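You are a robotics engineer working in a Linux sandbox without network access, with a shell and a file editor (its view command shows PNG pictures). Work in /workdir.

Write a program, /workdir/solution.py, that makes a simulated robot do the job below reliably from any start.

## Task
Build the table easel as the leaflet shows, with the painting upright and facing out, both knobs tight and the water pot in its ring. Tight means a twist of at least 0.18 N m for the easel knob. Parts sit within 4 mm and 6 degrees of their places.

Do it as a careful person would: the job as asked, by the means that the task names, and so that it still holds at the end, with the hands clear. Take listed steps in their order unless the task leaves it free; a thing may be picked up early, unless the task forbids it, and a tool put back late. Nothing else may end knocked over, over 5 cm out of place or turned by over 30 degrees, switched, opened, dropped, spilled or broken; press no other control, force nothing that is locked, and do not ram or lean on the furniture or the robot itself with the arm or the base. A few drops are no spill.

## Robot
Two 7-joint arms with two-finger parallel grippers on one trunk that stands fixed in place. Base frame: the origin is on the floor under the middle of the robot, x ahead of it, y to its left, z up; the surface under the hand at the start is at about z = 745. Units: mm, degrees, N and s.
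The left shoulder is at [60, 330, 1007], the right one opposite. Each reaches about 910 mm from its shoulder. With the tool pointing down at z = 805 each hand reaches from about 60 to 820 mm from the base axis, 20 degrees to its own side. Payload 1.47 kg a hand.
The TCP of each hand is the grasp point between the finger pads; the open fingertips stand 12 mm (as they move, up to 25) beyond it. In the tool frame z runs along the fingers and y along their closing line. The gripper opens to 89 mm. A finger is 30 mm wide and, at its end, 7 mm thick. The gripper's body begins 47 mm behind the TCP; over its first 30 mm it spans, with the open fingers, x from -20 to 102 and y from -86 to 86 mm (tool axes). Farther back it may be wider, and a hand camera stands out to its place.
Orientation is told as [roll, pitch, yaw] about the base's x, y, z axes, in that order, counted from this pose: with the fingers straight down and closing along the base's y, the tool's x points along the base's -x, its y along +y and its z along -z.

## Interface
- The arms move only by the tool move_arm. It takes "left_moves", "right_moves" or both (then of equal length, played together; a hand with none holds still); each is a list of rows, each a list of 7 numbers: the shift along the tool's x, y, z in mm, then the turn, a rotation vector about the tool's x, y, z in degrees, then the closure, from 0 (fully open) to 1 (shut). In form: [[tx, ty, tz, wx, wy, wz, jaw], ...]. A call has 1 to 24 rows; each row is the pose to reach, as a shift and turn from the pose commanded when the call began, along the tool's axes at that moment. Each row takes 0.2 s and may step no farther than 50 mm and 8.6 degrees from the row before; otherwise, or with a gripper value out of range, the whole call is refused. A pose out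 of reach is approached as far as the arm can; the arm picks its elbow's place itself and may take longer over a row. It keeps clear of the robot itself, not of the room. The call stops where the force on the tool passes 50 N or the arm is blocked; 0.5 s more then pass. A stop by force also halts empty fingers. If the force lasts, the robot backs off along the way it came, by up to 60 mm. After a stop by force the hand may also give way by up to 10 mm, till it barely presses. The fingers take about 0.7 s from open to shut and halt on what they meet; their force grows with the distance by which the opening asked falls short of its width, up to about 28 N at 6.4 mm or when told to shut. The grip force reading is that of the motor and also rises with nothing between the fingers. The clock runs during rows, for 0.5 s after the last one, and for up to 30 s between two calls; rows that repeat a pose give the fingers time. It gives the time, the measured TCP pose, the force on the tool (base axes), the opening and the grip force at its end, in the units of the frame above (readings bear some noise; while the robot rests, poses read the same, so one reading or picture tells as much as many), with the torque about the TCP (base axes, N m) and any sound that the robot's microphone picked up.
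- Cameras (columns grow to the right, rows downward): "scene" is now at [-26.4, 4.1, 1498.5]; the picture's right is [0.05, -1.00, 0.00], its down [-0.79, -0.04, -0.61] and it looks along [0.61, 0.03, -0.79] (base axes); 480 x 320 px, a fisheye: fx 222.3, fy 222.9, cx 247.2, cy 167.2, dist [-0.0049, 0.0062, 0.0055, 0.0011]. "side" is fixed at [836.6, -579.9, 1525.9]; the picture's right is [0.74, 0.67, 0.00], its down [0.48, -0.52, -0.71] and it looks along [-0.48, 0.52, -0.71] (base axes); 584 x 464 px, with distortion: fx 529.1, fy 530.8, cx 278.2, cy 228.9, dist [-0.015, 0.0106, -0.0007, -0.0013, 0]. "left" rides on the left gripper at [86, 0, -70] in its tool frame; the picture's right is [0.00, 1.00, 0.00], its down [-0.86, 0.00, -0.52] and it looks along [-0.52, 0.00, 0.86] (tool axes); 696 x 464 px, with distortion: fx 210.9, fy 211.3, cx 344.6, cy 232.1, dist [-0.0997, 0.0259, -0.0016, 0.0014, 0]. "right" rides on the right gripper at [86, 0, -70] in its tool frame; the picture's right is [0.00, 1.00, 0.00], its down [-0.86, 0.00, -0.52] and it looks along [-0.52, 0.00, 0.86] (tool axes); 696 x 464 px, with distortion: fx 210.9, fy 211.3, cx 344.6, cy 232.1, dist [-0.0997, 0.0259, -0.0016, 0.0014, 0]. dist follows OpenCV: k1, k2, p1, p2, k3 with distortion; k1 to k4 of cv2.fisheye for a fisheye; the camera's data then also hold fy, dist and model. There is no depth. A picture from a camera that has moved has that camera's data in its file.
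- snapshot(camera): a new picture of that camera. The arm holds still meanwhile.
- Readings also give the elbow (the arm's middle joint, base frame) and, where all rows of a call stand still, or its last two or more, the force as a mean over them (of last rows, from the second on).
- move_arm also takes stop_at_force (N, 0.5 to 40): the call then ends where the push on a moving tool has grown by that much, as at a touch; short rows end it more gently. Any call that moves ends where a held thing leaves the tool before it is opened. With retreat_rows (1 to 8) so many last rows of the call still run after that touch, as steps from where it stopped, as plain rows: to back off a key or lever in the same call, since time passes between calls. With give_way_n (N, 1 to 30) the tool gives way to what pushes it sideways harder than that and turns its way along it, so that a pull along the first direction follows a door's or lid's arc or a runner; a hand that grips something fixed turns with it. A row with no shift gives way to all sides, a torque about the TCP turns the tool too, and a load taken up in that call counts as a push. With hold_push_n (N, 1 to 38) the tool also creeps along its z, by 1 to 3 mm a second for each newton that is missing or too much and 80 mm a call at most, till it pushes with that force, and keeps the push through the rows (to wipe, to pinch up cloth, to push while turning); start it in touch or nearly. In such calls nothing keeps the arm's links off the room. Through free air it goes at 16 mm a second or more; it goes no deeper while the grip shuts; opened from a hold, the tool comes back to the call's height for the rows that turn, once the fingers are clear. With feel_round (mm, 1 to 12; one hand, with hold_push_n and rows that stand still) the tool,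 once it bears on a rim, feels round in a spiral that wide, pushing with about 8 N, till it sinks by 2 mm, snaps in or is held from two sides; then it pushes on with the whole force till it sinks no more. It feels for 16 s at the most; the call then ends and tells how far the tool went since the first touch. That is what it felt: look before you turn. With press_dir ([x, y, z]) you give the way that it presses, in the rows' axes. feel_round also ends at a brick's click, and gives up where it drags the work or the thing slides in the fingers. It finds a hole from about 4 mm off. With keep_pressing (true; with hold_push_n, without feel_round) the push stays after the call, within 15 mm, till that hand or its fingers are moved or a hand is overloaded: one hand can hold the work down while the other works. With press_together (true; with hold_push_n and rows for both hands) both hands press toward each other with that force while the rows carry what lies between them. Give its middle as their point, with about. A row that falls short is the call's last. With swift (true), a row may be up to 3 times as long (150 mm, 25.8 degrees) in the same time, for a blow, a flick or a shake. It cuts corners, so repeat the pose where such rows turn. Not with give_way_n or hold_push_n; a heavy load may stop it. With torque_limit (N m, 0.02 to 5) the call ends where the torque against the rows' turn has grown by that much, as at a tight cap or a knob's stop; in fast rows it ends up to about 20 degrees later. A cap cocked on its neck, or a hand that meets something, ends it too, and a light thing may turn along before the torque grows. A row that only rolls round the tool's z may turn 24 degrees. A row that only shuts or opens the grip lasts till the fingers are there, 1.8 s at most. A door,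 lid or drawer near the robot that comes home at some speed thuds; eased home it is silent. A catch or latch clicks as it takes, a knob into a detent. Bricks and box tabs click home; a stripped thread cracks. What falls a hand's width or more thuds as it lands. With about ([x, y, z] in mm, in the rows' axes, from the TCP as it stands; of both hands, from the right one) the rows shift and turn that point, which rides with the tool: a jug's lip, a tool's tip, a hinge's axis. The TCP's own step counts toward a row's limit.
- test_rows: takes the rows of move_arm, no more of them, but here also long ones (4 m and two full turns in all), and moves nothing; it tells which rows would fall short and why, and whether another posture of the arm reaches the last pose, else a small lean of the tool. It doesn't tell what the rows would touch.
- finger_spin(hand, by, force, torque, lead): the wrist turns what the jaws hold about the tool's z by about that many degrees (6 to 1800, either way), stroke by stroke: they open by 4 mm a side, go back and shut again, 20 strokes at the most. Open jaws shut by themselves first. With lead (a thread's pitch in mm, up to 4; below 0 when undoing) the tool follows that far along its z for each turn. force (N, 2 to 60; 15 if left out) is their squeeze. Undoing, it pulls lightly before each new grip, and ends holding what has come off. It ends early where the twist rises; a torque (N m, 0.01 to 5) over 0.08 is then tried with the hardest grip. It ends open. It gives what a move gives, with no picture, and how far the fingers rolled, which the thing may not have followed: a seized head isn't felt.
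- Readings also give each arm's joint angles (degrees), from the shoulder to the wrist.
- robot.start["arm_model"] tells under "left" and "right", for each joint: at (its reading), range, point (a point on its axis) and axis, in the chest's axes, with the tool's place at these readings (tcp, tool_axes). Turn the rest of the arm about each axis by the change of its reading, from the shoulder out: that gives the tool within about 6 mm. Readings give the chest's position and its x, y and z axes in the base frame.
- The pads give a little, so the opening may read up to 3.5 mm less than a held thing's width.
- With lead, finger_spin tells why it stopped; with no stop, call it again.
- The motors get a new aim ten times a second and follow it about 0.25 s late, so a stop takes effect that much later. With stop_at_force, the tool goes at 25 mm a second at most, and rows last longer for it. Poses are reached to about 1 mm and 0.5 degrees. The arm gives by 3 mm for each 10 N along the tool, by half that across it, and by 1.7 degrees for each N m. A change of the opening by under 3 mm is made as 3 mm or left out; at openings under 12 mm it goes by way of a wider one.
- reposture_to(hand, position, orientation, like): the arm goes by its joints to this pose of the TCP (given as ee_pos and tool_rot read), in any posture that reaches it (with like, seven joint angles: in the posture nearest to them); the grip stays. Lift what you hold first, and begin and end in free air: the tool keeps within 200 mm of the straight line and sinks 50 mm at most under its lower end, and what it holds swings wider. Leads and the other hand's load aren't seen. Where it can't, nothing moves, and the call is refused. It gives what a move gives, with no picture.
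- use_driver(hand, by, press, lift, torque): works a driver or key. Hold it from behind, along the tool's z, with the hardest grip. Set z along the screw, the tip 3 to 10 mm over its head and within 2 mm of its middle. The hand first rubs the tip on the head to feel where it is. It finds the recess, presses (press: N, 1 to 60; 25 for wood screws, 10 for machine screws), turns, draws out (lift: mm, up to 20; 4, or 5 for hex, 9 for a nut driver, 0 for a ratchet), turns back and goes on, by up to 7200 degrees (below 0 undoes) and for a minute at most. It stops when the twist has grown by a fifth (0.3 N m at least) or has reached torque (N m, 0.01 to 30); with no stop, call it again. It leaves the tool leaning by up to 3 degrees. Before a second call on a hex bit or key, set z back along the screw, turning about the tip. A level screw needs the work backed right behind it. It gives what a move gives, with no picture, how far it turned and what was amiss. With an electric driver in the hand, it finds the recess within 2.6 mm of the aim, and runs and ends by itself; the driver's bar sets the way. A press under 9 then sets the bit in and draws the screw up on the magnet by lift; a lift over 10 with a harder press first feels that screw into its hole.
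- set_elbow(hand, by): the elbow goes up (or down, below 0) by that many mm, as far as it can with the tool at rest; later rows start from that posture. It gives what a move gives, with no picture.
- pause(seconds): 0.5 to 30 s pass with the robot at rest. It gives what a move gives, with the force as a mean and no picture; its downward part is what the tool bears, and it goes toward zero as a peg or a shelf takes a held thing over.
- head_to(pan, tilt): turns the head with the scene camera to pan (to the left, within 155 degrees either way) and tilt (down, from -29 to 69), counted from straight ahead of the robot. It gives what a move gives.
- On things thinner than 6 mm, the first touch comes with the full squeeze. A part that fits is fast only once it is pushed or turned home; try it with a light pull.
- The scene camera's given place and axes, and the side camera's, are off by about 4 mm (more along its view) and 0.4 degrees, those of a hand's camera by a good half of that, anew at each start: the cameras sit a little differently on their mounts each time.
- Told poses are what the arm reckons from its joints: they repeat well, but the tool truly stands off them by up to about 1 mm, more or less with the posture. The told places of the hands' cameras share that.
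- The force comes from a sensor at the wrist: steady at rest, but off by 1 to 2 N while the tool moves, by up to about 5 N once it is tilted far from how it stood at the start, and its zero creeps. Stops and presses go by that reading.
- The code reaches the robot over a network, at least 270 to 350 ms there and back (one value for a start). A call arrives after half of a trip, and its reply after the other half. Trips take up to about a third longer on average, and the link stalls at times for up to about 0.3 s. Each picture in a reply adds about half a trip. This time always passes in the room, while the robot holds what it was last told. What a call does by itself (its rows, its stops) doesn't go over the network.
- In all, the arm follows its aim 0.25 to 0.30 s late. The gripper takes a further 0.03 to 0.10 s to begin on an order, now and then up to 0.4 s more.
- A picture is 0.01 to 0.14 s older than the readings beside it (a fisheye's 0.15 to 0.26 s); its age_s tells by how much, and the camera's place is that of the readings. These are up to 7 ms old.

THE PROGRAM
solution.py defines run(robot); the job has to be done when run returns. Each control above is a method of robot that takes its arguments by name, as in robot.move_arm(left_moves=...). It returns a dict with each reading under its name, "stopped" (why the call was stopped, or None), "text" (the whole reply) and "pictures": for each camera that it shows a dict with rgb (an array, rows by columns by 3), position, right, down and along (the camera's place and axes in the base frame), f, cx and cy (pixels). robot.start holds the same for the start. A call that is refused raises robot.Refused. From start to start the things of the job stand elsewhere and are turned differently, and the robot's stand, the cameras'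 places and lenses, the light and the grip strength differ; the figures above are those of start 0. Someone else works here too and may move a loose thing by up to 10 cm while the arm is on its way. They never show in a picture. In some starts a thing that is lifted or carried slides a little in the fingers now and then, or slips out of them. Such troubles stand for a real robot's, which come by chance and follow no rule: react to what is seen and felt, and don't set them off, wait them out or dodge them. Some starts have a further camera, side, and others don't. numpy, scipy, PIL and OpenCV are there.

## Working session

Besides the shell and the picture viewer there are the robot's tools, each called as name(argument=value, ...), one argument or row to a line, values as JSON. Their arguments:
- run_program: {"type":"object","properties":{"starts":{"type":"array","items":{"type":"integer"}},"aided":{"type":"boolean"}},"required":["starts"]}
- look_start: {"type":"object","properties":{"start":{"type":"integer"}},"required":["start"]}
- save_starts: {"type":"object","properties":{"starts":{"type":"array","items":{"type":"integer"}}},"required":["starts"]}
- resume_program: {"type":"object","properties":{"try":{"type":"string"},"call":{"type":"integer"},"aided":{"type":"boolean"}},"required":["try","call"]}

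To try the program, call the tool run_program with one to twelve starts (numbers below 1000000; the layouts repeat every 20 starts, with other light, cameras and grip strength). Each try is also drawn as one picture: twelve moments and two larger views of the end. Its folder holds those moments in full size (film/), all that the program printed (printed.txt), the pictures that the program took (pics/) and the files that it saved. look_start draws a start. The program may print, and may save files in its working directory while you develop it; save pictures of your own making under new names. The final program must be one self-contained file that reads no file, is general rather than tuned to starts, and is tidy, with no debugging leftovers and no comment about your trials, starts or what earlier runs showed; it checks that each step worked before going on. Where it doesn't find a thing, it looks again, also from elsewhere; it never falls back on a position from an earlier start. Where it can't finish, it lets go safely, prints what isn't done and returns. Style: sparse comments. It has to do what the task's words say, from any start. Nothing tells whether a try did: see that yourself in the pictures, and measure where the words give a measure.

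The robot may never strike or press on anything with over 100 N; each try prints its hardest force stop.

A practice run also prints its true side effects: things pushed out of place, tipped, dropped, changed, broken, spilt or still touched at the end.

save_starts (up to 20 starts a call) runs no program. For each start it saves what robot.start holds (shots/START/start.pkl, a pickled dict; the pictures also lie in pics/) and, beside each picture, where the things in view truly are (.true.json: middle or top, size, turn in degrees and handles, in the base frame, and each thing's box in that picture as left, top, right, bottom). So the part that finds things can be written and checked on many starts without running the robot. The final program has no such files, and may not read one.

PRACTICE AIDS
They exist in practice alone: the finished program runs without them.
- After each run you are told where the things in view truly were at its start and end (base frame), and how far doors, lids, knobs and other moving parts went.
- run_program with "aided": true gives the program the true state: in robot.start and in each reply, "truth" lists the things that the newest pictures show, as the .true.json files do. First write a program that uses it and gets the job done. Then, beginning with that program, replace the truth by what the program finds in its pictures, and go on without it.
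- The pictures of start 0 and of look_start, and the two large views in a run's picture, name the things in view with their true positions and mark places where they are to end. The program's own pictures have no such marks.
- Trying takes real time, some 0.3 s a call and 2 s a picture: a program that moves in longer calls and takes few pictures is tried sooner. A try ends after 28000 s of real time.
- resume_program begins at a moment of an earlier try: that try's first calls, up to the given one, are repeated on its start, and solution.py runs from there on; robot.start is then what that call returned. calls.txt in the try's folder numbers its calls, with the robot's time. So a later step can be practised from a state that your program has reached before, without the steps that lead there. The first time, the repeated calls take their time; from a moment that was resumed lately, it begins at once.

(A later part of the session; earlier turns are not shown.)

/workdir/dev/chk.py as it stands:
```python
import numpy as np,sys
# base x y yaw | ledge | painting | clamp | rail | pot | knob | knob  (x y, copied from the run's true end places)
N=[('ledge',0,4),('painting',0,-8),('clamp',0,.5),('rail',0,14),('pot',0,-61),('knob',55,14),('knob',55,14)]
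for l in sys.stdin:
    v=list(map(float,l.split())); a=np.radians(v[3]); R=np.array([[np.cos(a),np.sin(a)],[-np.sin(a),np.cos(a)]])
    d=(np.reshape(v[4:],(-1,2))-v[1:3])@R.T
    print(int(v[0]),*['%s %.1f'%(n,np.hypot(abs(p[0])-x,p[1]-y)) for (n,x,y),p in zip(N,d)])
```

run_program(
  starts=[360,361,362,363,364,365,366,367],
)

```text
start 360: the program ran to its end; ended at 1119 s after 544 calls; force stops 0; side effects: none; picture: runs/043_start360/film.png
truly, at the start (base frame, mm): easel base middle [444.0, -14.0, 759.0], turned 176.0 degrees; easel upright middle [525.0, 290.0, 872.0], turned -90.0 degrees; riser block middle [524.0, 339.0, 764.0], turned -116.0 degrees; easel upright middle [525.0, 220.0, 872.0], turned -90.0 degrees; riser block middle [500.0, 145.0, 764.0], turned -39.0 degrees; canvas ledge middle [408.0, 277.0, 765.0], turned -180.0 degrees; flower painting middle [520.0, -260.0, 813.0], turned -90.0 degrees; clamp bar middle [403.0, -378.0, 767.0], turned 86.0 degrees; head rail middle [290.0, 221.0, 766.0], turned -90.0 degrees; blue water pot middle [367.0, -207.0, 771.0], turned 101.0 degrees; easel knob middle [489.0, -377.0, 765.0], turned -10.0 degrees; easel knob middle [272.0, -422.0, 757.0], turned -166.0 degrees; easel fittings board middle [410.0, -260.0, 758.0], turned -90.0 degrees; easel leaflet middle [706.0, -83.0, 878.0], turned -82.0 degrees; easel parts board middle [410.0, 221.0, 761.0], turned -90.0 degrees
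truly, at the end (base frame, mm): easel base middle [444.0, -14.0, 759.0], turned 176.0 degrees; easel upright middle [498.0, -32.0, 870.0], turned -96.0 degrees; riser block middle [498.0, -32.0, 784.0], turned 175.0 degrees; easel upright middle [389.0, -24.0, 870.0], turned 175.0 degrees; riser block middle [388.0, -24.0, 784.0], turned 86.0 degrees; canvas ledge middle [444.0, -18.0, 807.0], turned 176.0 degrees; flower painting middle [445.0, -4.0, 867.0], turned 176.0 degrees; clamp bar middle [444.0, -14.0, 937.0], turned 175.0 degrees; head rail middle [443.0, -27.0, 972.0], turned -4.0 degrees; blue water pot middle [449.0, 48.0, 769.0], turned -61.0 degrees; easel knob middle [389.0, -24.0, 989.0], turned -55.0 degrees; easel knob middle [498.0, -32.0, 989.0], turned 118.0 degrees; yellow t-shirt middle [555.0, -586.0, 773.0], its own corners (two of the hem, then the upper outer ends) [[492.0, -568.0, 747.0], [521.0, -655.0, 747.0], [551.0, -682.0, 746.0], [511.0, -504.0, 746.0]], the middle of its top edge [655.0, -607.0, 747.0], 20% lying open; easel fittings board middle [410.0, -260.0, 758.0], turned -90.0 degrees
Held up: the fingers missed the riser.
Held up: the fingers missed the riser.
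A knob is tightened with 0.27 N m.
A knob is tightened with 0.28 N m.
The easel is built.

start 361: the program ran to its end; ended at 1073 s after 524 calls; force stops 0; side effects: none; picture: runs/043_start361/film.png
truly, at the start (base frame, mm): easel base middle [447.0, -33.0, 759.0], turned -98.0 degrees; easel upright middle [508.0, 286.0, 872.0], turned -91.0 degrees; riser block middle [493.0, 381.0, 756.0], turned -97.0 degrees; easel upright middle [507.0, 216.0, 872.0], turned -91.0 degrees; riser block middle [319.0, 151.0, 764.0], turned 123.0 degrees; canvas ledge middle [398.0, 332.0, 765.0], turned -82.0 degrees; flower painting middle [492.0, -262.0, 813.0], turned -91.0 degrees; clamp bar middle [402.0, -261.0, 773.0], turned -91.0 degrees; head rail middle [272.0, 220.0, 766.0], turned -91.0 degrees; blue water pot middle [322.0, -217.0, 771.0], turned 143.0 degrees; easel knob middle [272.0, -421.0, 757.0], turned 152.0 degrees; easel knob middle [331.0, -416.0, 757.0], turned -159.0 degrees; easel parts board middle [392.0, 218.0, 761.0], turned -91.0 degrees; easel leaflet middle [752.0, 45.0, 878.0], turned -94.0 degrees; easel fittings board middle [382.0, -261.0, 758.0], turned -91.0 degrees
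truly, at the end (base frame, mm): easel base middle [446.0, -33.0, 759.0], turned -99.0 degrees; easel upright middle [468.0, 19.0, 870.0], turned -100.0 degrees; riser block middle [468.0, 20.0, 784.0], turned 171.0 degrees; easel upright middle [452.0, -89.0, 870.0], turned -99.0 degrees; riser block middle [451.0, -89.0, 784.0], turned -9.0 degrees; canvas ledge middle [450.0, -33.0, 807.0], turned -99.0 degrees; flower painting middle [437.0, -31.0, 867.0], turned -99.0 degrees; clamp bar middle [446.0, -33.0, 937.0], turned -99.0 degrees; head rail middle [460.0, -34.0, 972.0], turned -98.0 degrees; blue water pot middle [386.0, -24.0, 769.0], turned 5.0 degrees; easel knob middle [468.0, 19.0, 989.0], turned 121.0 degrees; easel knob middle [452.0, -89.0, 989.0], turned -35.0 degrees; yellow t-shirt middle [555.0, -586.0, 773.0], its own corners (two of the hem, then the upper outer ends) [[492.0, -568.0, 747.0], [521.0, -655.0, 747.0], [551.0, -682.0, 746.0], [511.0, -504.0, 746.0]], the middle of its top edge [655.0, -607.0, 747.0], 20% lying open; easel fittings board middle [382.0, -261.0, 758.0], turned -91.0 degrees
A knob is tightened with 0.27 N m.
A knob is tightened with 0.25 N m.
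The easel is built.

start 362: the program ran to its end; ended at 1103 s after 557 calls; force stops 0; side effects: none; picture: runs/043_start362/film.png
truly, at the start (base frame, mm): easel base middle [456.0, -10.0, 759.0], turned 82.0 degrees; easel upright middle [575.0, 290.0, 872.0], turned -90.0 degrees; riser block middle [482.0, 300.0, 764.0], turned 89.0 degrees; easel upright middle [575.0, 220.0, 872.0], turned -90.0 degrees; riser block middle [485.0, 209.0, 764.0], turned 16.0 degrees; canvas ledge middle [422.0, 220.0, 765.0], turned -90.0 degrees; flower painting middle [570.0, -260.0, 813.0], turned -90.0 degrees; clamp bar middle [425.0, -333.0, 767.0], turned -90.0 degrees; head rail middle [340.0, 220.0, 766.0], turned -90.0 degrees; blue water pot middle [322.0, -204.0, 771.0], turned 132.0 degrees; easel knob middle [489.0, -417.0, 757.0], turned 159.0 degrees; easel knob middle [329.0, -427.0, 757.0], turned 77.0 degrees; easel parts board middle [460.0, 220.0, 761.0], turned -90.0 degrees; easel fittings board middle [460.0, -260.0, 758.0], turned -90.0 degrees
truly, at the end (base frame, mm): easel base middle [456.0, -10.0, 759.0], turned 82.0 degrees; easel upright middle [450.0, 46.0, 870.0], turned -99.0 degrees; riser block middle [450.0, 46.0, 784.0], turned -7.0 degrees; easel upright middle [434.0, -62.0, 870.0], turned -98.0 degrees; riser block middle [434.0, -62.0, 784.0], turned -99.0 degrees; canvas ledge middle [452.0, -10.0, 807.0], turned 82.0 degrees; flower painting middle [466.0, -11.0, 867.0], turned 82.0 degrees; clamp bar middle [455.0, -10.0, 937.0], turned 82.0 degrees; head rail middle [441.0, -8.0, 972.0], turned -98.0 degrees; blue water pot middle [517.0, -19.0, 769.0], turned 174.0 degrees; easel knob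 middle [434.0, -62.0, 989.0], turned 49.0 degrees; easel knob middle [450.0, 46.0, 989.0], turned -160.0 degrees
A knob is tightened with 0.25 N m.
A knob is tightened with 0.26 N m.
The easel is built.

start 363: the program ran to its end; ended at 1090 s after 524 calls; force stops 0; side effects: none; picture: runs/043_start363/film.png
truly, at the start (base frame, mm): easel base middle [531.0, 23.0, 759.0], turned -99.0 degrees; easel upright middle [621.0, 335.0, 872.0], turned -95.0 degrees; riser block middle [505.0, 409.0, 761.0], turned 23.0 degrees; easel upright middle [616.0, 265.0, 872.0], turned -95.0 degrees; riser block middle [571.0, 262.0, 764.0], turned -163.0 degrees; canvas ledge middle [463.0, 278.0, 765.0], turned -95.0 degrees; flower painting middle [626.0, -206.0, 813.0], turned -90.0 degrees; clamp bar middle [537.0, -206.0, 773.0], turned -90.0 degrees; head rail middle [381.0, 285.0, 766.0], turned -95.0 degrees; blue water pot middle [459.0, -199.0, 771.0], turned -96.0 degrees; easel knob middle [704.0, -255.0, 757.0], turned 155.0 degrees; easel knob middle [387.0, -256.0, 765.0], turned -109.0 degrees; easel parts board middle [501.0, 275.0, 761.0], turned -95.0 degrees; easel fittings board middle [516.0, -206.0, 758.0], turned -90.0 degrees; easel leaflet middle [813.0, 37.0, 878.0], turned -86.0 degrees
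truly, at the end (base frame, mm): easel base middle [530.0, 23.0, 759.0], turned -99.0 degrees; easel upright middle [553.0, 75.0, 870.0], turned 80.0 degrees; riser block middle [553.0, 75.0, 784.0], turned -99.0 degrees; easel upright middle [536.0, -33.0, 870.0], turned 80.0 degrees; riser block middle [535.0, -34.0, 784.0], turned 171.0 degrees; canvas ledge middle [534.0, 22.0, 807.0], turned -99.0 degrees; flower painting middle [523.0, 24.0, 867.0], turned -99.0 degrees; clamp bar middle [531.0, 23.0, 937.0], turned -99.0 degrees; head rail middle [544.0, 22.0, 972.0], turned 82.0 degrees; blue water pot middle [470.0, 33.0, 769.0], turned -44.0 degrees; easel knob middle [553.0, 75.0, 989.0], turned 39.0 degrees; easel knob middle [536.0, -33.0, 989.0], turned -143.0 degrees
A knob is tightened with 0.28 N m.
A knob is tightened with 0.26 N m.
The easel is built.

start 364: the program ran to its end; ended at 1150 s after 579 calls; force stops 0; side effects: none; picture: runs/043_start364/film.png
truly, at the start (base frame, mm): easel base middle [446.0, 12.0, 759.0], turned -105.0 degrees; easel upright middle [618.0, 368.0, 872.0], turned -88.0 degrees; riser block middle [534.0, 327.0, 764.0], turned 97.0 degrees; easel upright middle [620.0, 298.0, 872.0], turned -88.0 degrees; riser block middle [614.0, 249.0, 764.0], turned 82.0 degrees; canvas ledge middle [467.0, 293.0, 765.0], turned -88.0 degrees; flower painting middle [648.0, -252.0, 813.0], turned -89.0 degrees; clamp bar middle [559.0, -253.0, 773.0], turned -89.0 degrees; head rail middle [386.0, 290.0, 766.0], turned -88.0 degrees; blue water pot middle [496.0, -191.0, 771.0], turned 93.0 degrees; easel knob middle [407.0, -272.0, 765.0], turned 137.0 degrees; easel knob middle [345.0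, -312.0, 757.0], turned -103.0 degrees; easel parts board middle [505.0, 294.0, 761.0], turned -88.0 degrees; easel fittings board middle [538.0, -253.0, 758.0], turned -89.0 degrees
truly, at the end (base frame, mm): easel base middle [445.0, 12.0, 759.0], turned -106.0 degrees; easel upright middle [474.0, 61.0, 870.0], turned -17.0 degrees; riser block middle [474.0, 62.0, 784.0], turned 164.0 degrees; easel upright middle [444.0, -44.0, 870.0], turned 74.0 degrees; riser block middle [444.0, -44.0, 784.0], turned 72.0 degrees; canvas ledge middle [449.0, 11.0, 807.0], turned -106.0 degrees; flower painting middle [437.0, 14.0, 867.0], turned -106.0 degrees; clamp bar middle [446.0, 12.0, 937.0], turned -106.0 degrees; head rail middle [459.0, 9.0, 972.0], turned 75.0 degrees; blue water pot middle [387.0, 29.0, 769.0], turned -8.0 degrees; easel knob middle [444.0, -44.0, 989.0], turned 110.0 degrees; easel knob middle [474.0, 61.0, 989.0], turned -5.0 degrees
Held up: the clamp bar does not go in.
Held up: the clamp bar does not go in.
A knob is tightened with 0.28 N m.
A knob is tightened with 0.27 N m.
The easel is built.

start 365: the program ran to its end; ended at 1138 s after 542 calls; force stops 0; side effects: none; picture: runs/043_start365/film.png
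truly, at the start (base frame, mm): easel base middle [526.0, -74.0, 759.0], turned -96.0 degrees; easel upright middle [625.0, 240.0, 872.0], turned -90.0 degrees; riser block middle [599.0, 303.0, 761.0], turned -80.0 degrees; easel upright middle [625.0, 170.0, 872.0], turned -90.0 degrees; riser block middle [555.0, 150.0, 764.0], turned -90.0 degrees; canvas ledge middle [472.0, 170.0, 765.0], turned -90.0 degrees; flower painting middle [629.0, -305.0, 813.0], turned -90.0 degrees; clamp bar middle [540.0, -305.0, 773.0], turned -90.0 degrees; head rail middle [390.0, 170.0, 766.0], turned -90.0 degrees; blue water pot middle [475.0, -261.0, 771.0], turned 101.0 degrees; easel knob middle [336.0, -373.0, 757.0], turned 178.0 degrees; easel knob middle [560.0, -456.0, 757.0], turned -173.0 degrees; easel parts board middle [510.0, 170.0, 761.0], turned -90.0 degrees; easel fittings board middle [519.0, -306.0, 758.0], turned -90.0 degrees; easel leaflet middle [842.0, -118.0, 878.0], turned -84.0 degrees
truly, at the end (base frame, mm): easel base middle [526.0, -74.0, 759.0], turned -96.0 degrees; easel upright middle [546.0, -21.0, 870.0], turned 82.0 degrees; riser block middle [546.0, -21.0, 784.0], turned 84.0 degrees; easel upright middle [534.0, -130.0, 870.0], turned -6.0 degrees; riser block middle [534.0, -130.0, 784.0], turned -7.0 degrees; canvas ledge middle [530.0, -74.0, 807.0], turned -96.0 degrees; flower painting middle [517.0, -70.0, 867.0], turned -96.0 degrees; clamp bar middle [526.0, -74.0, 937.0], turned -96.0 degrees; head rail middle [540.0, -75.0, 972.0], turned 85.0 degrees; blue water pot middle [465.0, -68.0, 769.0], turned 5.0 degrees; easel knob middle [534.0, -130.0, 989.0], turned -96.0 degrees; easel knob middle [546.0, -21.0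, 989.0], turned 168.0 degrees
Held up: there is no free way for the left hand.
Held up: the fingers missed the knob.
A knob is tightened with 0.26 N m.
A knob is tightened with 0.27 N m.
The easel is built.

start 366: the program ran to its end; ended at 1081 s after 531 calls; force stops 0; side effects: none; picture: runs/043_start366/film.png
truly, at the start (base frame, mm): easel base middle [464.0, 4.0, 759.0], turned -88.0 degrees; easel upright middle [567.0, 297.0, 872.0], turned -93.0 degrees; riser block middle [550.0, 356.0, 762.0], turned 85.0 degrees; easel upright middle [564.0, 227.0, 872.0], turned -93.0 degrees; riser block middle [541.0, 154.0, 764.0], turned 118.0 degrees; canvas ledge middle [411.0, 235.0, 765.0], turned -93.0 degrees; flower painting middle [570.0, -260.0, 813.0], turned -90.0 degrees; clamp bar middle [472.0, -291.0, 773.0], turned -89.0 degrees; head rail middle [329.0, 239.0, 766.0], turned -93.0 degrees; blue water pot middle [370.0, -228.0, 771.0], turned 105.0 degrees; easel knob middle [297.0, -283.0, 759.0], turned -88.0 degrees; easel knob middle [445.0, -402.0, 757.0], turned -77.0 degrees; easel fittings board middle [460.0, -260.0, 758.0], turned -90.0 degrees; easel parts board middle [449.0, 233.0, 761.0], turned -93.0 degrees
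truly, at the end (base frame, mm): easel base middle [463.0, 4.0, 759.0], turned -89.0 degrees; easel upright middle [476.0, 60.0, 870.0], turned 90.0 degrees; riser block middle [476.0, 60.0, 784.0], turned -89.0 degrees; easel upright middle [478.0, -50.0, 870.0], turned 91.0 degrees; riser block middle [478.0, -50.0, 784.0], turned 0.0 degrees; canvas ledge middle [467.0, 4.0, 807.0], turned -89.0 degrees; flower painting middle [454.0, 6.0, 867.0], turned -88.0 degrees; clamp bar middle [463.0, 4.0, 937.0], turned -89.0 degrees; head rail middle [477.0, 5.0, 972.0], turned -88.0 degrees; blue water pot middle [403.0, 2.0, 769.0], turned -5.0 degrees; easel knob middle [479.0, -50.0, 989.0], turned -8.0 degrees; easel knob middle [476.0, 60.0, 989.0], turned 86.0 degrees
A knob is tightened with 0.28 N m.
A knob is tightened with 0.26 N m.
The easel is built.

start 367: the program ran to its end; ended at 999 s after 500 calls; force stops 0; side effects: none; picture: runs/043_start367/film.png
truly, at the start (base frame, mm): easel base middle [556.0, -26.0, 759.0], turned -77.0 degrees; easel upright middle [675.0, 290.0, 872.0], turned -90.0 degrees; riser block middle [676.0, 386.0, 756.0], turned 33.0 degrees; easel upright middle [675.0, 220.0, 872.0], turned -90.0 degrees; riser block middle [683.0, 162.0, 764.0], turned 33.0 degrees; canvas ledge middle [544.0, 295.0, 765.0], turned -90.0 degrees; flower painting middle [670.0, -260.0, 813.0], turned -90.0 degrees; clamp bar middle [581.0, -260.0, 773.0], turned -90.0 degrees; head rail middle [440.0, 220.0, 766.0], turned -90.0 degrees; blue water pot middle [448.0, -207.0, 771.0], turned -148.0 degrees; easel knob middle [516.0, -321.0, 765.0], turned -117.0 degrees; easel knob middle [494.0, -422.0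, 757.0], turned 52.0 degrees; easel parts board middle [560.0, 220.0, 761.0], turned -90.0 degrees; easel fittings board middle [560.0, -260.0, 758.0], turned -90.0 degrees
truly, at the end (base frame, mm): easel base middle [555.0, -26.0, 759.0], turned -78.0 degrees; easel upright middle [557.0, 31.0, 870.0], turned -79.0 degrees; riser block middle [557.0, 31.0, 784.0], turned 13.0 degrees; easel upright middle [581.0, -76.0, 870.0], turned -78.0 degrees; riser block middle [580.0, -76.0, 784.0], turned 12.0 degrees; canvas ledge middle [559.0, -25.0, 807.0], turned -78.0 degrees; flower painting middle [547.0, -27.0, 867.0], turned -78.0 degrees; clamp bar middle [555.0, -26.0, 937.0], turned -78.0 degrees; head rail middle [568.0, -22.0, 972.0], turned -77.0 degrees; blue water pot middle [495.0, -39.0, 769.0], turned 79.0 degrees; easel knob middle [581.0, -76.0, 989.0], turned 76.0 degrees; easel knob middle [557.0, 31.0, 989.0], turned 149.0 degrees
A knob is tightened with 0.26 N m.
A knob is tightened with 0.26 N m.
The easel is built.
```

```bash
cd /workdir; python3 dev/chk.py <<E
360 444 -14 176 444 -18 445 -4 444 -14 443 -27 449 48 389 -24 498 -32
361 446 -33 -99 450 -33 437 -31 446 -33 460 -34 386 -24 468 19 452 -89
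362 456 -10 82 452 -10 466 -11 455 -10 441 -8 517 -19 434 -62 450 46
363 530 23 -99 534 22 523 24 531 23 544 22 470 33 553 75 536 -33
364 445 12 -106 449 11 437 14 446 12 459 9 387 29 444 -44 474 61
365 526 -74 -96 530 -74 517 -70 526 -74 540 -75 465 -68 534 -130 546 -21
366 463 4 -89 467 4 454 6 463 4 477 5 403 2 479 -50 476 60
367 555 -26 -78 559 -25 547 -27 555 -26 568 -22 495 -39 581 -76 557 31
E
ls runs/043_start365; grep -n -i -B1 -A2 "thud\|sound" runs/043_start36*/calls.txt | head -40
```

```text
360 ledge 0.3 painting 2.1 clamp 0.5 rail 1.0 pot 1.4 knob 0.9 knob 0.2
361 ledge 0.6 painting 1.3 clamp 0.5 rail 1.2 pot 0.6 knob 0.5 knob 0.9
362 ledge 0.6 painting 2.1 clamp 0.5 rail 1.1 pot 0.8 knob 0.7 knob 0.5
363 ledge 0.4 painting 0.9 clamp 0.5 rail 1.2 pot 0.5 knob 0.6 knob 0.9
364 ledge 0.2 painting 0.4 clamp 0.5 rail 1.0 pot 0.7 knob 1.0 knob 0.4
365 ledge 0.4 painting 3.3 clamp 0.5 rail 0.5 pot 0.5 knob 0.2 knob 0.4
366 ledge 0.1 painting 2.4 clamp 0.5 rail 0.8 pot 1.4 knob 1.3 knob 0.8
367 ledge 0.2 painting 0.7 clamp 0.5 rail 1.3 pot 0.5 knob 1.2 knob 0.4
calls.txt
film
film.png
pics
printed.txt
solution.py
```

View /workdir/runs/043_start365/film.png

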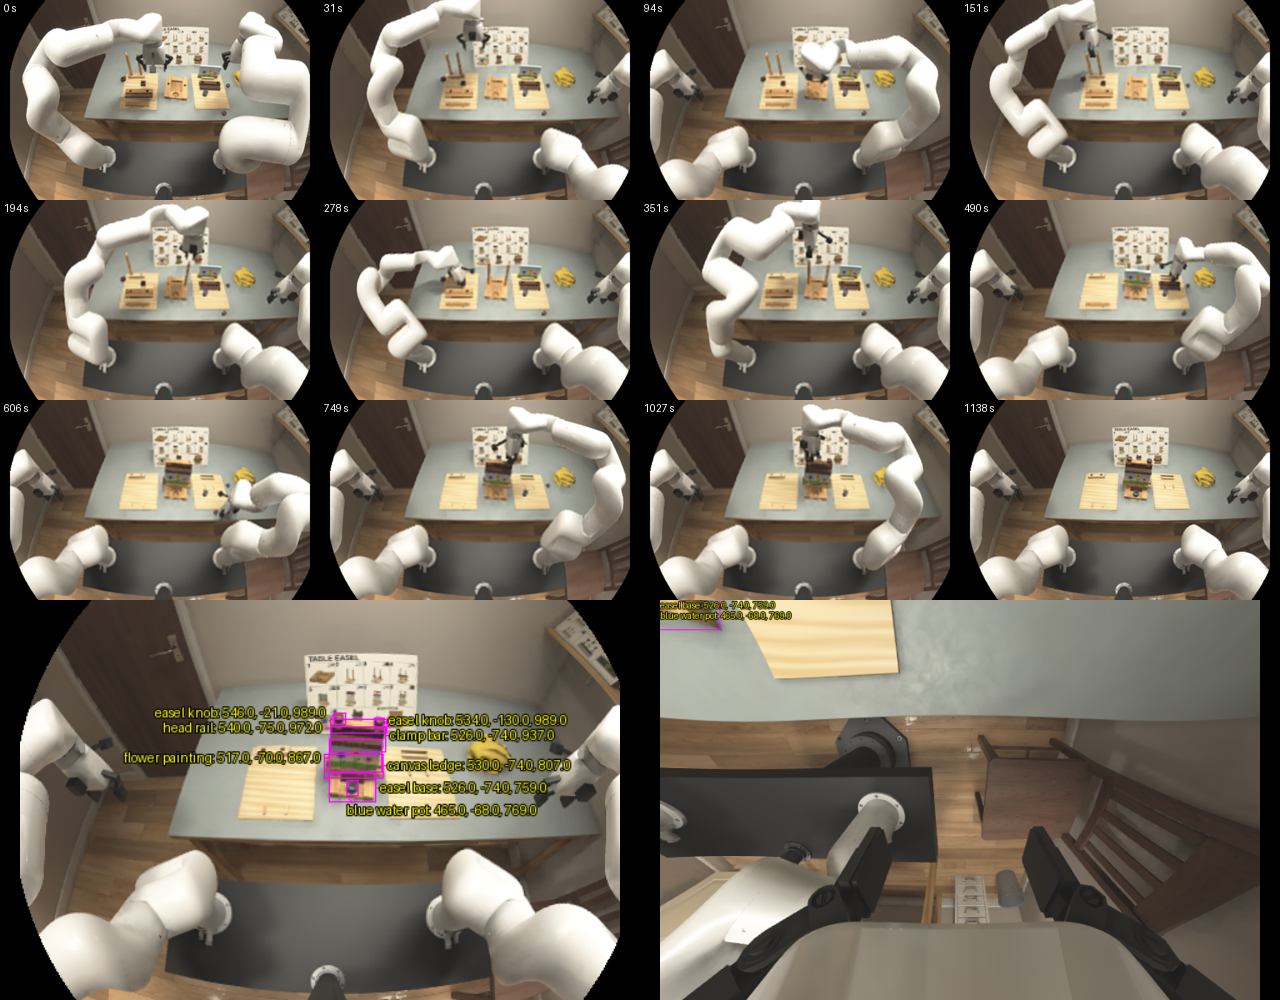

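```bash
cd /workdir; grep -n "^def \|^class \|    def " solution.py | head -200
```

```text
added nominal screwing + draw_plumb; testing aided harness (forced lean when base x>500)
032 (aided 200,201,120,221,205,203,207): lean fixed. 120: pot slipped, rolled to x=129 against robot (not found; AREA starts at 150). 201: knob missed 11x (look into)

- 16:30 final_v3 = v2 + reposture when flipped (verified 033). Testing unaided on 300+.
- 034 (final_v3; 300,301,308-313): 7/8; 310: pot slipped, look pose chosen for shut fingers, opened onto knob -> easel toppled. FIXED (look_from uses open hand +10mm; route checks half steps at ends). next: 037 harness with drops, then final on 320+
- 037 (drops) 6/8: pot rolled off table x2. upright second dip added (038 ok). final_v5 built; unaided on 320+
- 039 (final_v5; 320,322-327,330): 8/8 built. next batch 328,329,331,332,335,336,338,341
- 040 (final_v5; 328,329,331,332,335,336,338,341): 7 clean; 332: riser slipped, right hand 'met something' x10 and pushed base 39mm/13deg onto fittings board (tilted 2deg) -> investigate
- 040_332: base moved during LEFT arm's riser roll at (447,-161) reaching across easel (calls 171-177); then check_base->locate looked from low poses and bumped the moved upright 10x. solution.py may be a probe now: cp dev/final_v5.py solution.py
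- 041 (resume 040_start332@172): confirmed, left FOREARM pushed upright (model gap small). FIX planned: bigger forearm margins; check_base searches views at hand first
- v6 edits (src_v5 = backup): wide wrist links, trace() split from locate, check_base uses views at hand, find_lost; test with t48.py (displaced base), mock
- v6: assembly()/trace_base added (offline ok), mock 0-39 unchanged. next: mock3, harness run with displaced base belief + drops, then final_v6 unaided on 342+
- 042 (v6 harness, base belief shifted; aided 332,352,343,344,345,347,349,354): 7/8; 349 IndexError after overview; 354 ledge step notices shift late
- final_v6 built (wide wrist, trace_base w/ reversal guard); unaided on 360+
19:def shift(x=0.0, y=0.0, z=0.0):
25:def turn(axis, degrees=1.0):
31:def inverse(pose):
35:def apply(pose, points):
39:def placed(pose, position):
45:def raised(pose, height):
49:def flat(position, yaw):
53:def dot(a, b):
57:def length(vectors):
61:def unit(vectors):
65:def across(vectors, axes):
70:def wrap(angle, period=360.0):
74:def heading(vector):
78:def yaw_of(pose):
82:def tilt_of(pose):
86:def turn_vector(pose):
90:def distance(a, b):
94:def angle_between(a, b):
98:def blend(a, b, share):
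102:def twist(step):
106:def untwist(pose):
110:def aligning(a, b):
116:def about(point, rotation):
123:def tool_pose(position, yaw, pitch=0.0):
127:def lean_and_yaw(tool):
134:def box(x0, x1, y0, y1, z0, z1):
138:def pierced(solid, *holes):
156:def square(x, y, size, z0=-99.0, z1=999.0):
160:def inside(boxes, points):
164:def crossing(boxes, points, eye):
175:def lattice(boxes, step):
184:def gap_to(boxes, points):
191:class Shape:
197:    def __init__(self, boxes=(), cylinders=(), rims=(), dome=0.0, fillers=(), spacing=3.0):
210:    def lowest(self, pose):
219:    def box_edges(self, axis):
240:    def rim(self, x, y, radius, z, up):
245:    def hides(self, points, eye, margin=0.0):
258:    def outline(self, eye):
276:    def dome_outline(self, eye):
293:def ramp(values, start, end):
297:class View:
300:    def __init__(self, picture, mount):
312:    def pose(self):
316:    def eye(self):
319:    def project(self, points):
329:    def rays(self, pixels):
334:    def sample(self, pixels):
339:    def shows(self, points, others=()):
348:    def tones(self):
358:    def colours(self):
374:    def match(self, colour, points):
380:def step_between(a, b):
387:class Edges:
390:    def __init__(self, view, shape, pose, reach, others=(), keep=None):
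414:    def search(self, reach, above, below):
434:    def misses(self, pose):
442:def leverage(pose, points, gradient):
448:def slack(mm, degrees):
452:def fit(shape, pose, views, freedom=slack(20, 20), reaches=(6, 4, 2.5, 1.5), others=(), keep=None):
468:def sweep(shape, poses, views, others=(), keep=None):
479:def agreement(shape, pose, views, others=(), keep=None):
489:class Kind(Shape):
495:    def __init__(self, name, paint, fold, tipped, *solids, **details):
502:    def period(self, pose):
506:    def painted(self, eye):
512:class Obstacle(Shape):
515:    def __init__(self, boxes):
520:class Thing:
523:    def __init__(self, kind, pose, merit=0.0, fallen=False):
528:    def middle(self):
532:def assembly(parts):
540:def circle(radius, z, count=8):
544:def stripe(y, z):
596:def nearest_views(views, point, count):
601:def overlap(kind, pose, thing):
605:def outlines(things):
609:def at_ends(points):
614:def likeness(kind, pose, views, others=()):
625:def best_fit(kind, poses, views, others, freedom=slack(5, 6)):
632:def levelled(thing, views, others, rests=()):
643:def polish(thing, views, others):
670:def has_room(thing, others):
675:def borrows_edges(thing, views, others):
677:    def pixels(view, part):
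688:def grades(values):
692:class Chart:
700:    def __init__(self, views, low, high):
709:    def sight(view):
717:    def sheet(self, height):
723:    def lay(self, z):
745:    def marks(self, kind, rest):
766:    def gather(self, marks, yaw, lift):
776:    def guesses(self, kind, known, fallen):
801:    def find(self, kind, count, known, fallen=False):
825:    def bare_spots(self):
830:    def cloth(self):
838:def find_leaflet(views):
869:class Mishap(Exception):
873:class Defeat(Exception):
877:def reach_of_tips(width):
881:def hand_shape(width):
889:def hand_balls(width):
899:def load_balls(kind, hold):
904:class Arm:
907:    def __init__(self, robot, hand):
916:    def read(self, name):
920:    def pose(self):
925:    def roll(self):
929:    def wound_up(self):
933:    def bearing(self, point):
936:    def posture(self, poses):
955:    def call(self, control, **arguments):
961:    def unwind(self):
972:    def play(self, poses, **limits):
993:    def check_grip(self):
1007:    def go(self, *goals, step=40.0, **limits):
1015:    def put(self, *goals, **limits):
1019:    def feel(self, goal, force=2.5, step=2.0):
1024:    def spin(self, by, step, sink=0.0, **limits):
1029:    def grip(self, opening):
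1035:    def let_go(self, opening, *retreat):
1039:    def take(self, thing, hold, others):
1048:    def look(self, reply=None):
1057:    def follow_load(self, view, hand):
1061:        def share(pose):
1064:        def slide(drop, pivot):
1091:class Bench:
1094:    def __init__(self, robot):
1101:    def loose(self, kind):
1104:    def built_in(self, *kinds):
1107:    def standing(self, *besides):
1111:    def base(self):
1116:    def move_base(self, pose):
1121:    def gaps(self, arm, poses, balls, ignored=None):
1136:    def awkwardness(self, arm, poses, balls, ignored=None):
1146:    def cover(arm):
1151:    def routes(self, arm, goal):
1153:        def counts(way):
1157:        def effort(way):
1184:    def route(self, arm, goal):
1203:    def sidestep(self, arm):
1209:    def drive(self, arm, goal):
1230:    def park(self, arm):
1235:    def travel(self, arm, goal):
1244:    def look_from(self, arm, poses, count):
1258:    def overview(self):
1266:    def take_stock(self, chart, kinds, fallen=False):
1275:    def find_tall_parts(self, chart):
1285:    def survey(self):
1306:    def calibrate(self, arm):
1315:        def misses(change, seen):
1326:    def locate(self, arm, thing, yaw):
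1335:    def trace(self, thing, views, known):
1352:    def trace_base(self, views):
1360:    def check_base(self, views):
1373:    def check_studs(self, views):
1392:def grasps(width, places, pitches, margins=(20, 11)):
1403:def rolling_grasps(kind, quarters):
1410:def side_grasps(width, heights):
1417:def lying(kind, face, lean=(0, 0, 0)):
1422:def best_face(kind, tool, width):
1433:def spare_grasps(kind, face, lean=(0, 0, 0)):
1458:def rescue_grasps(kind, face, up):
1483:class Handler(Bench):
1484:    def pick_costs(self, arm, thing, grasp):
1493:    def place_costs(self, arm, thing, grasp, step):
1501:    def choose(self, thing, choices, step=None):
1513:    def plan(self, thing, step):
1530:    def inspect(self, thing, step):
1539:    def fetch(self, thing, step, views):
1570:    def lift(self, arm):
1589:    def free_spot(self, arm, face, sweep):
1608:    def lay_ready(self, arm):
1614:        def arc(start, end, height):
1618:        def height(face):
1644:class Step:
1647:    def __init__(self, kind, place, method, *corners, slide=0.0):
1656:def persist(action, *arguments):
1669:class Builder(Handler):
1670:    def steps(self):
1682:    def build(self):
1687:    def attempt(self, step):
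1699:    def pick_out(self, step):
1709:    def deliver(self, arm, step):
1746:    def view_seat(self, arm, part, step):
1758:    def accept(self, part, step):
1769:    def enter(arm, mouth, depth, scatter):
1783:    def press_home(arm, home, force=4.0):
1792:    def stand_in_socket(self, arm, home):
1796:        def leaning(corner, lean, out, up):
1801:        def dip(out, up):
1820:    def over_tips(self, kind, home):
1827:    def thread(self, arm, home):
1835:    def stand_in_groove(self, arm, home):
1845:    def set_in_ring(self, arm, home):
1849:    def screw_on(self, arm, home):
1879:    def tighten(arm, rest):
1887:    def draw_plumb(self, arm, knob, step):
1901:    def withdraw(self):
```

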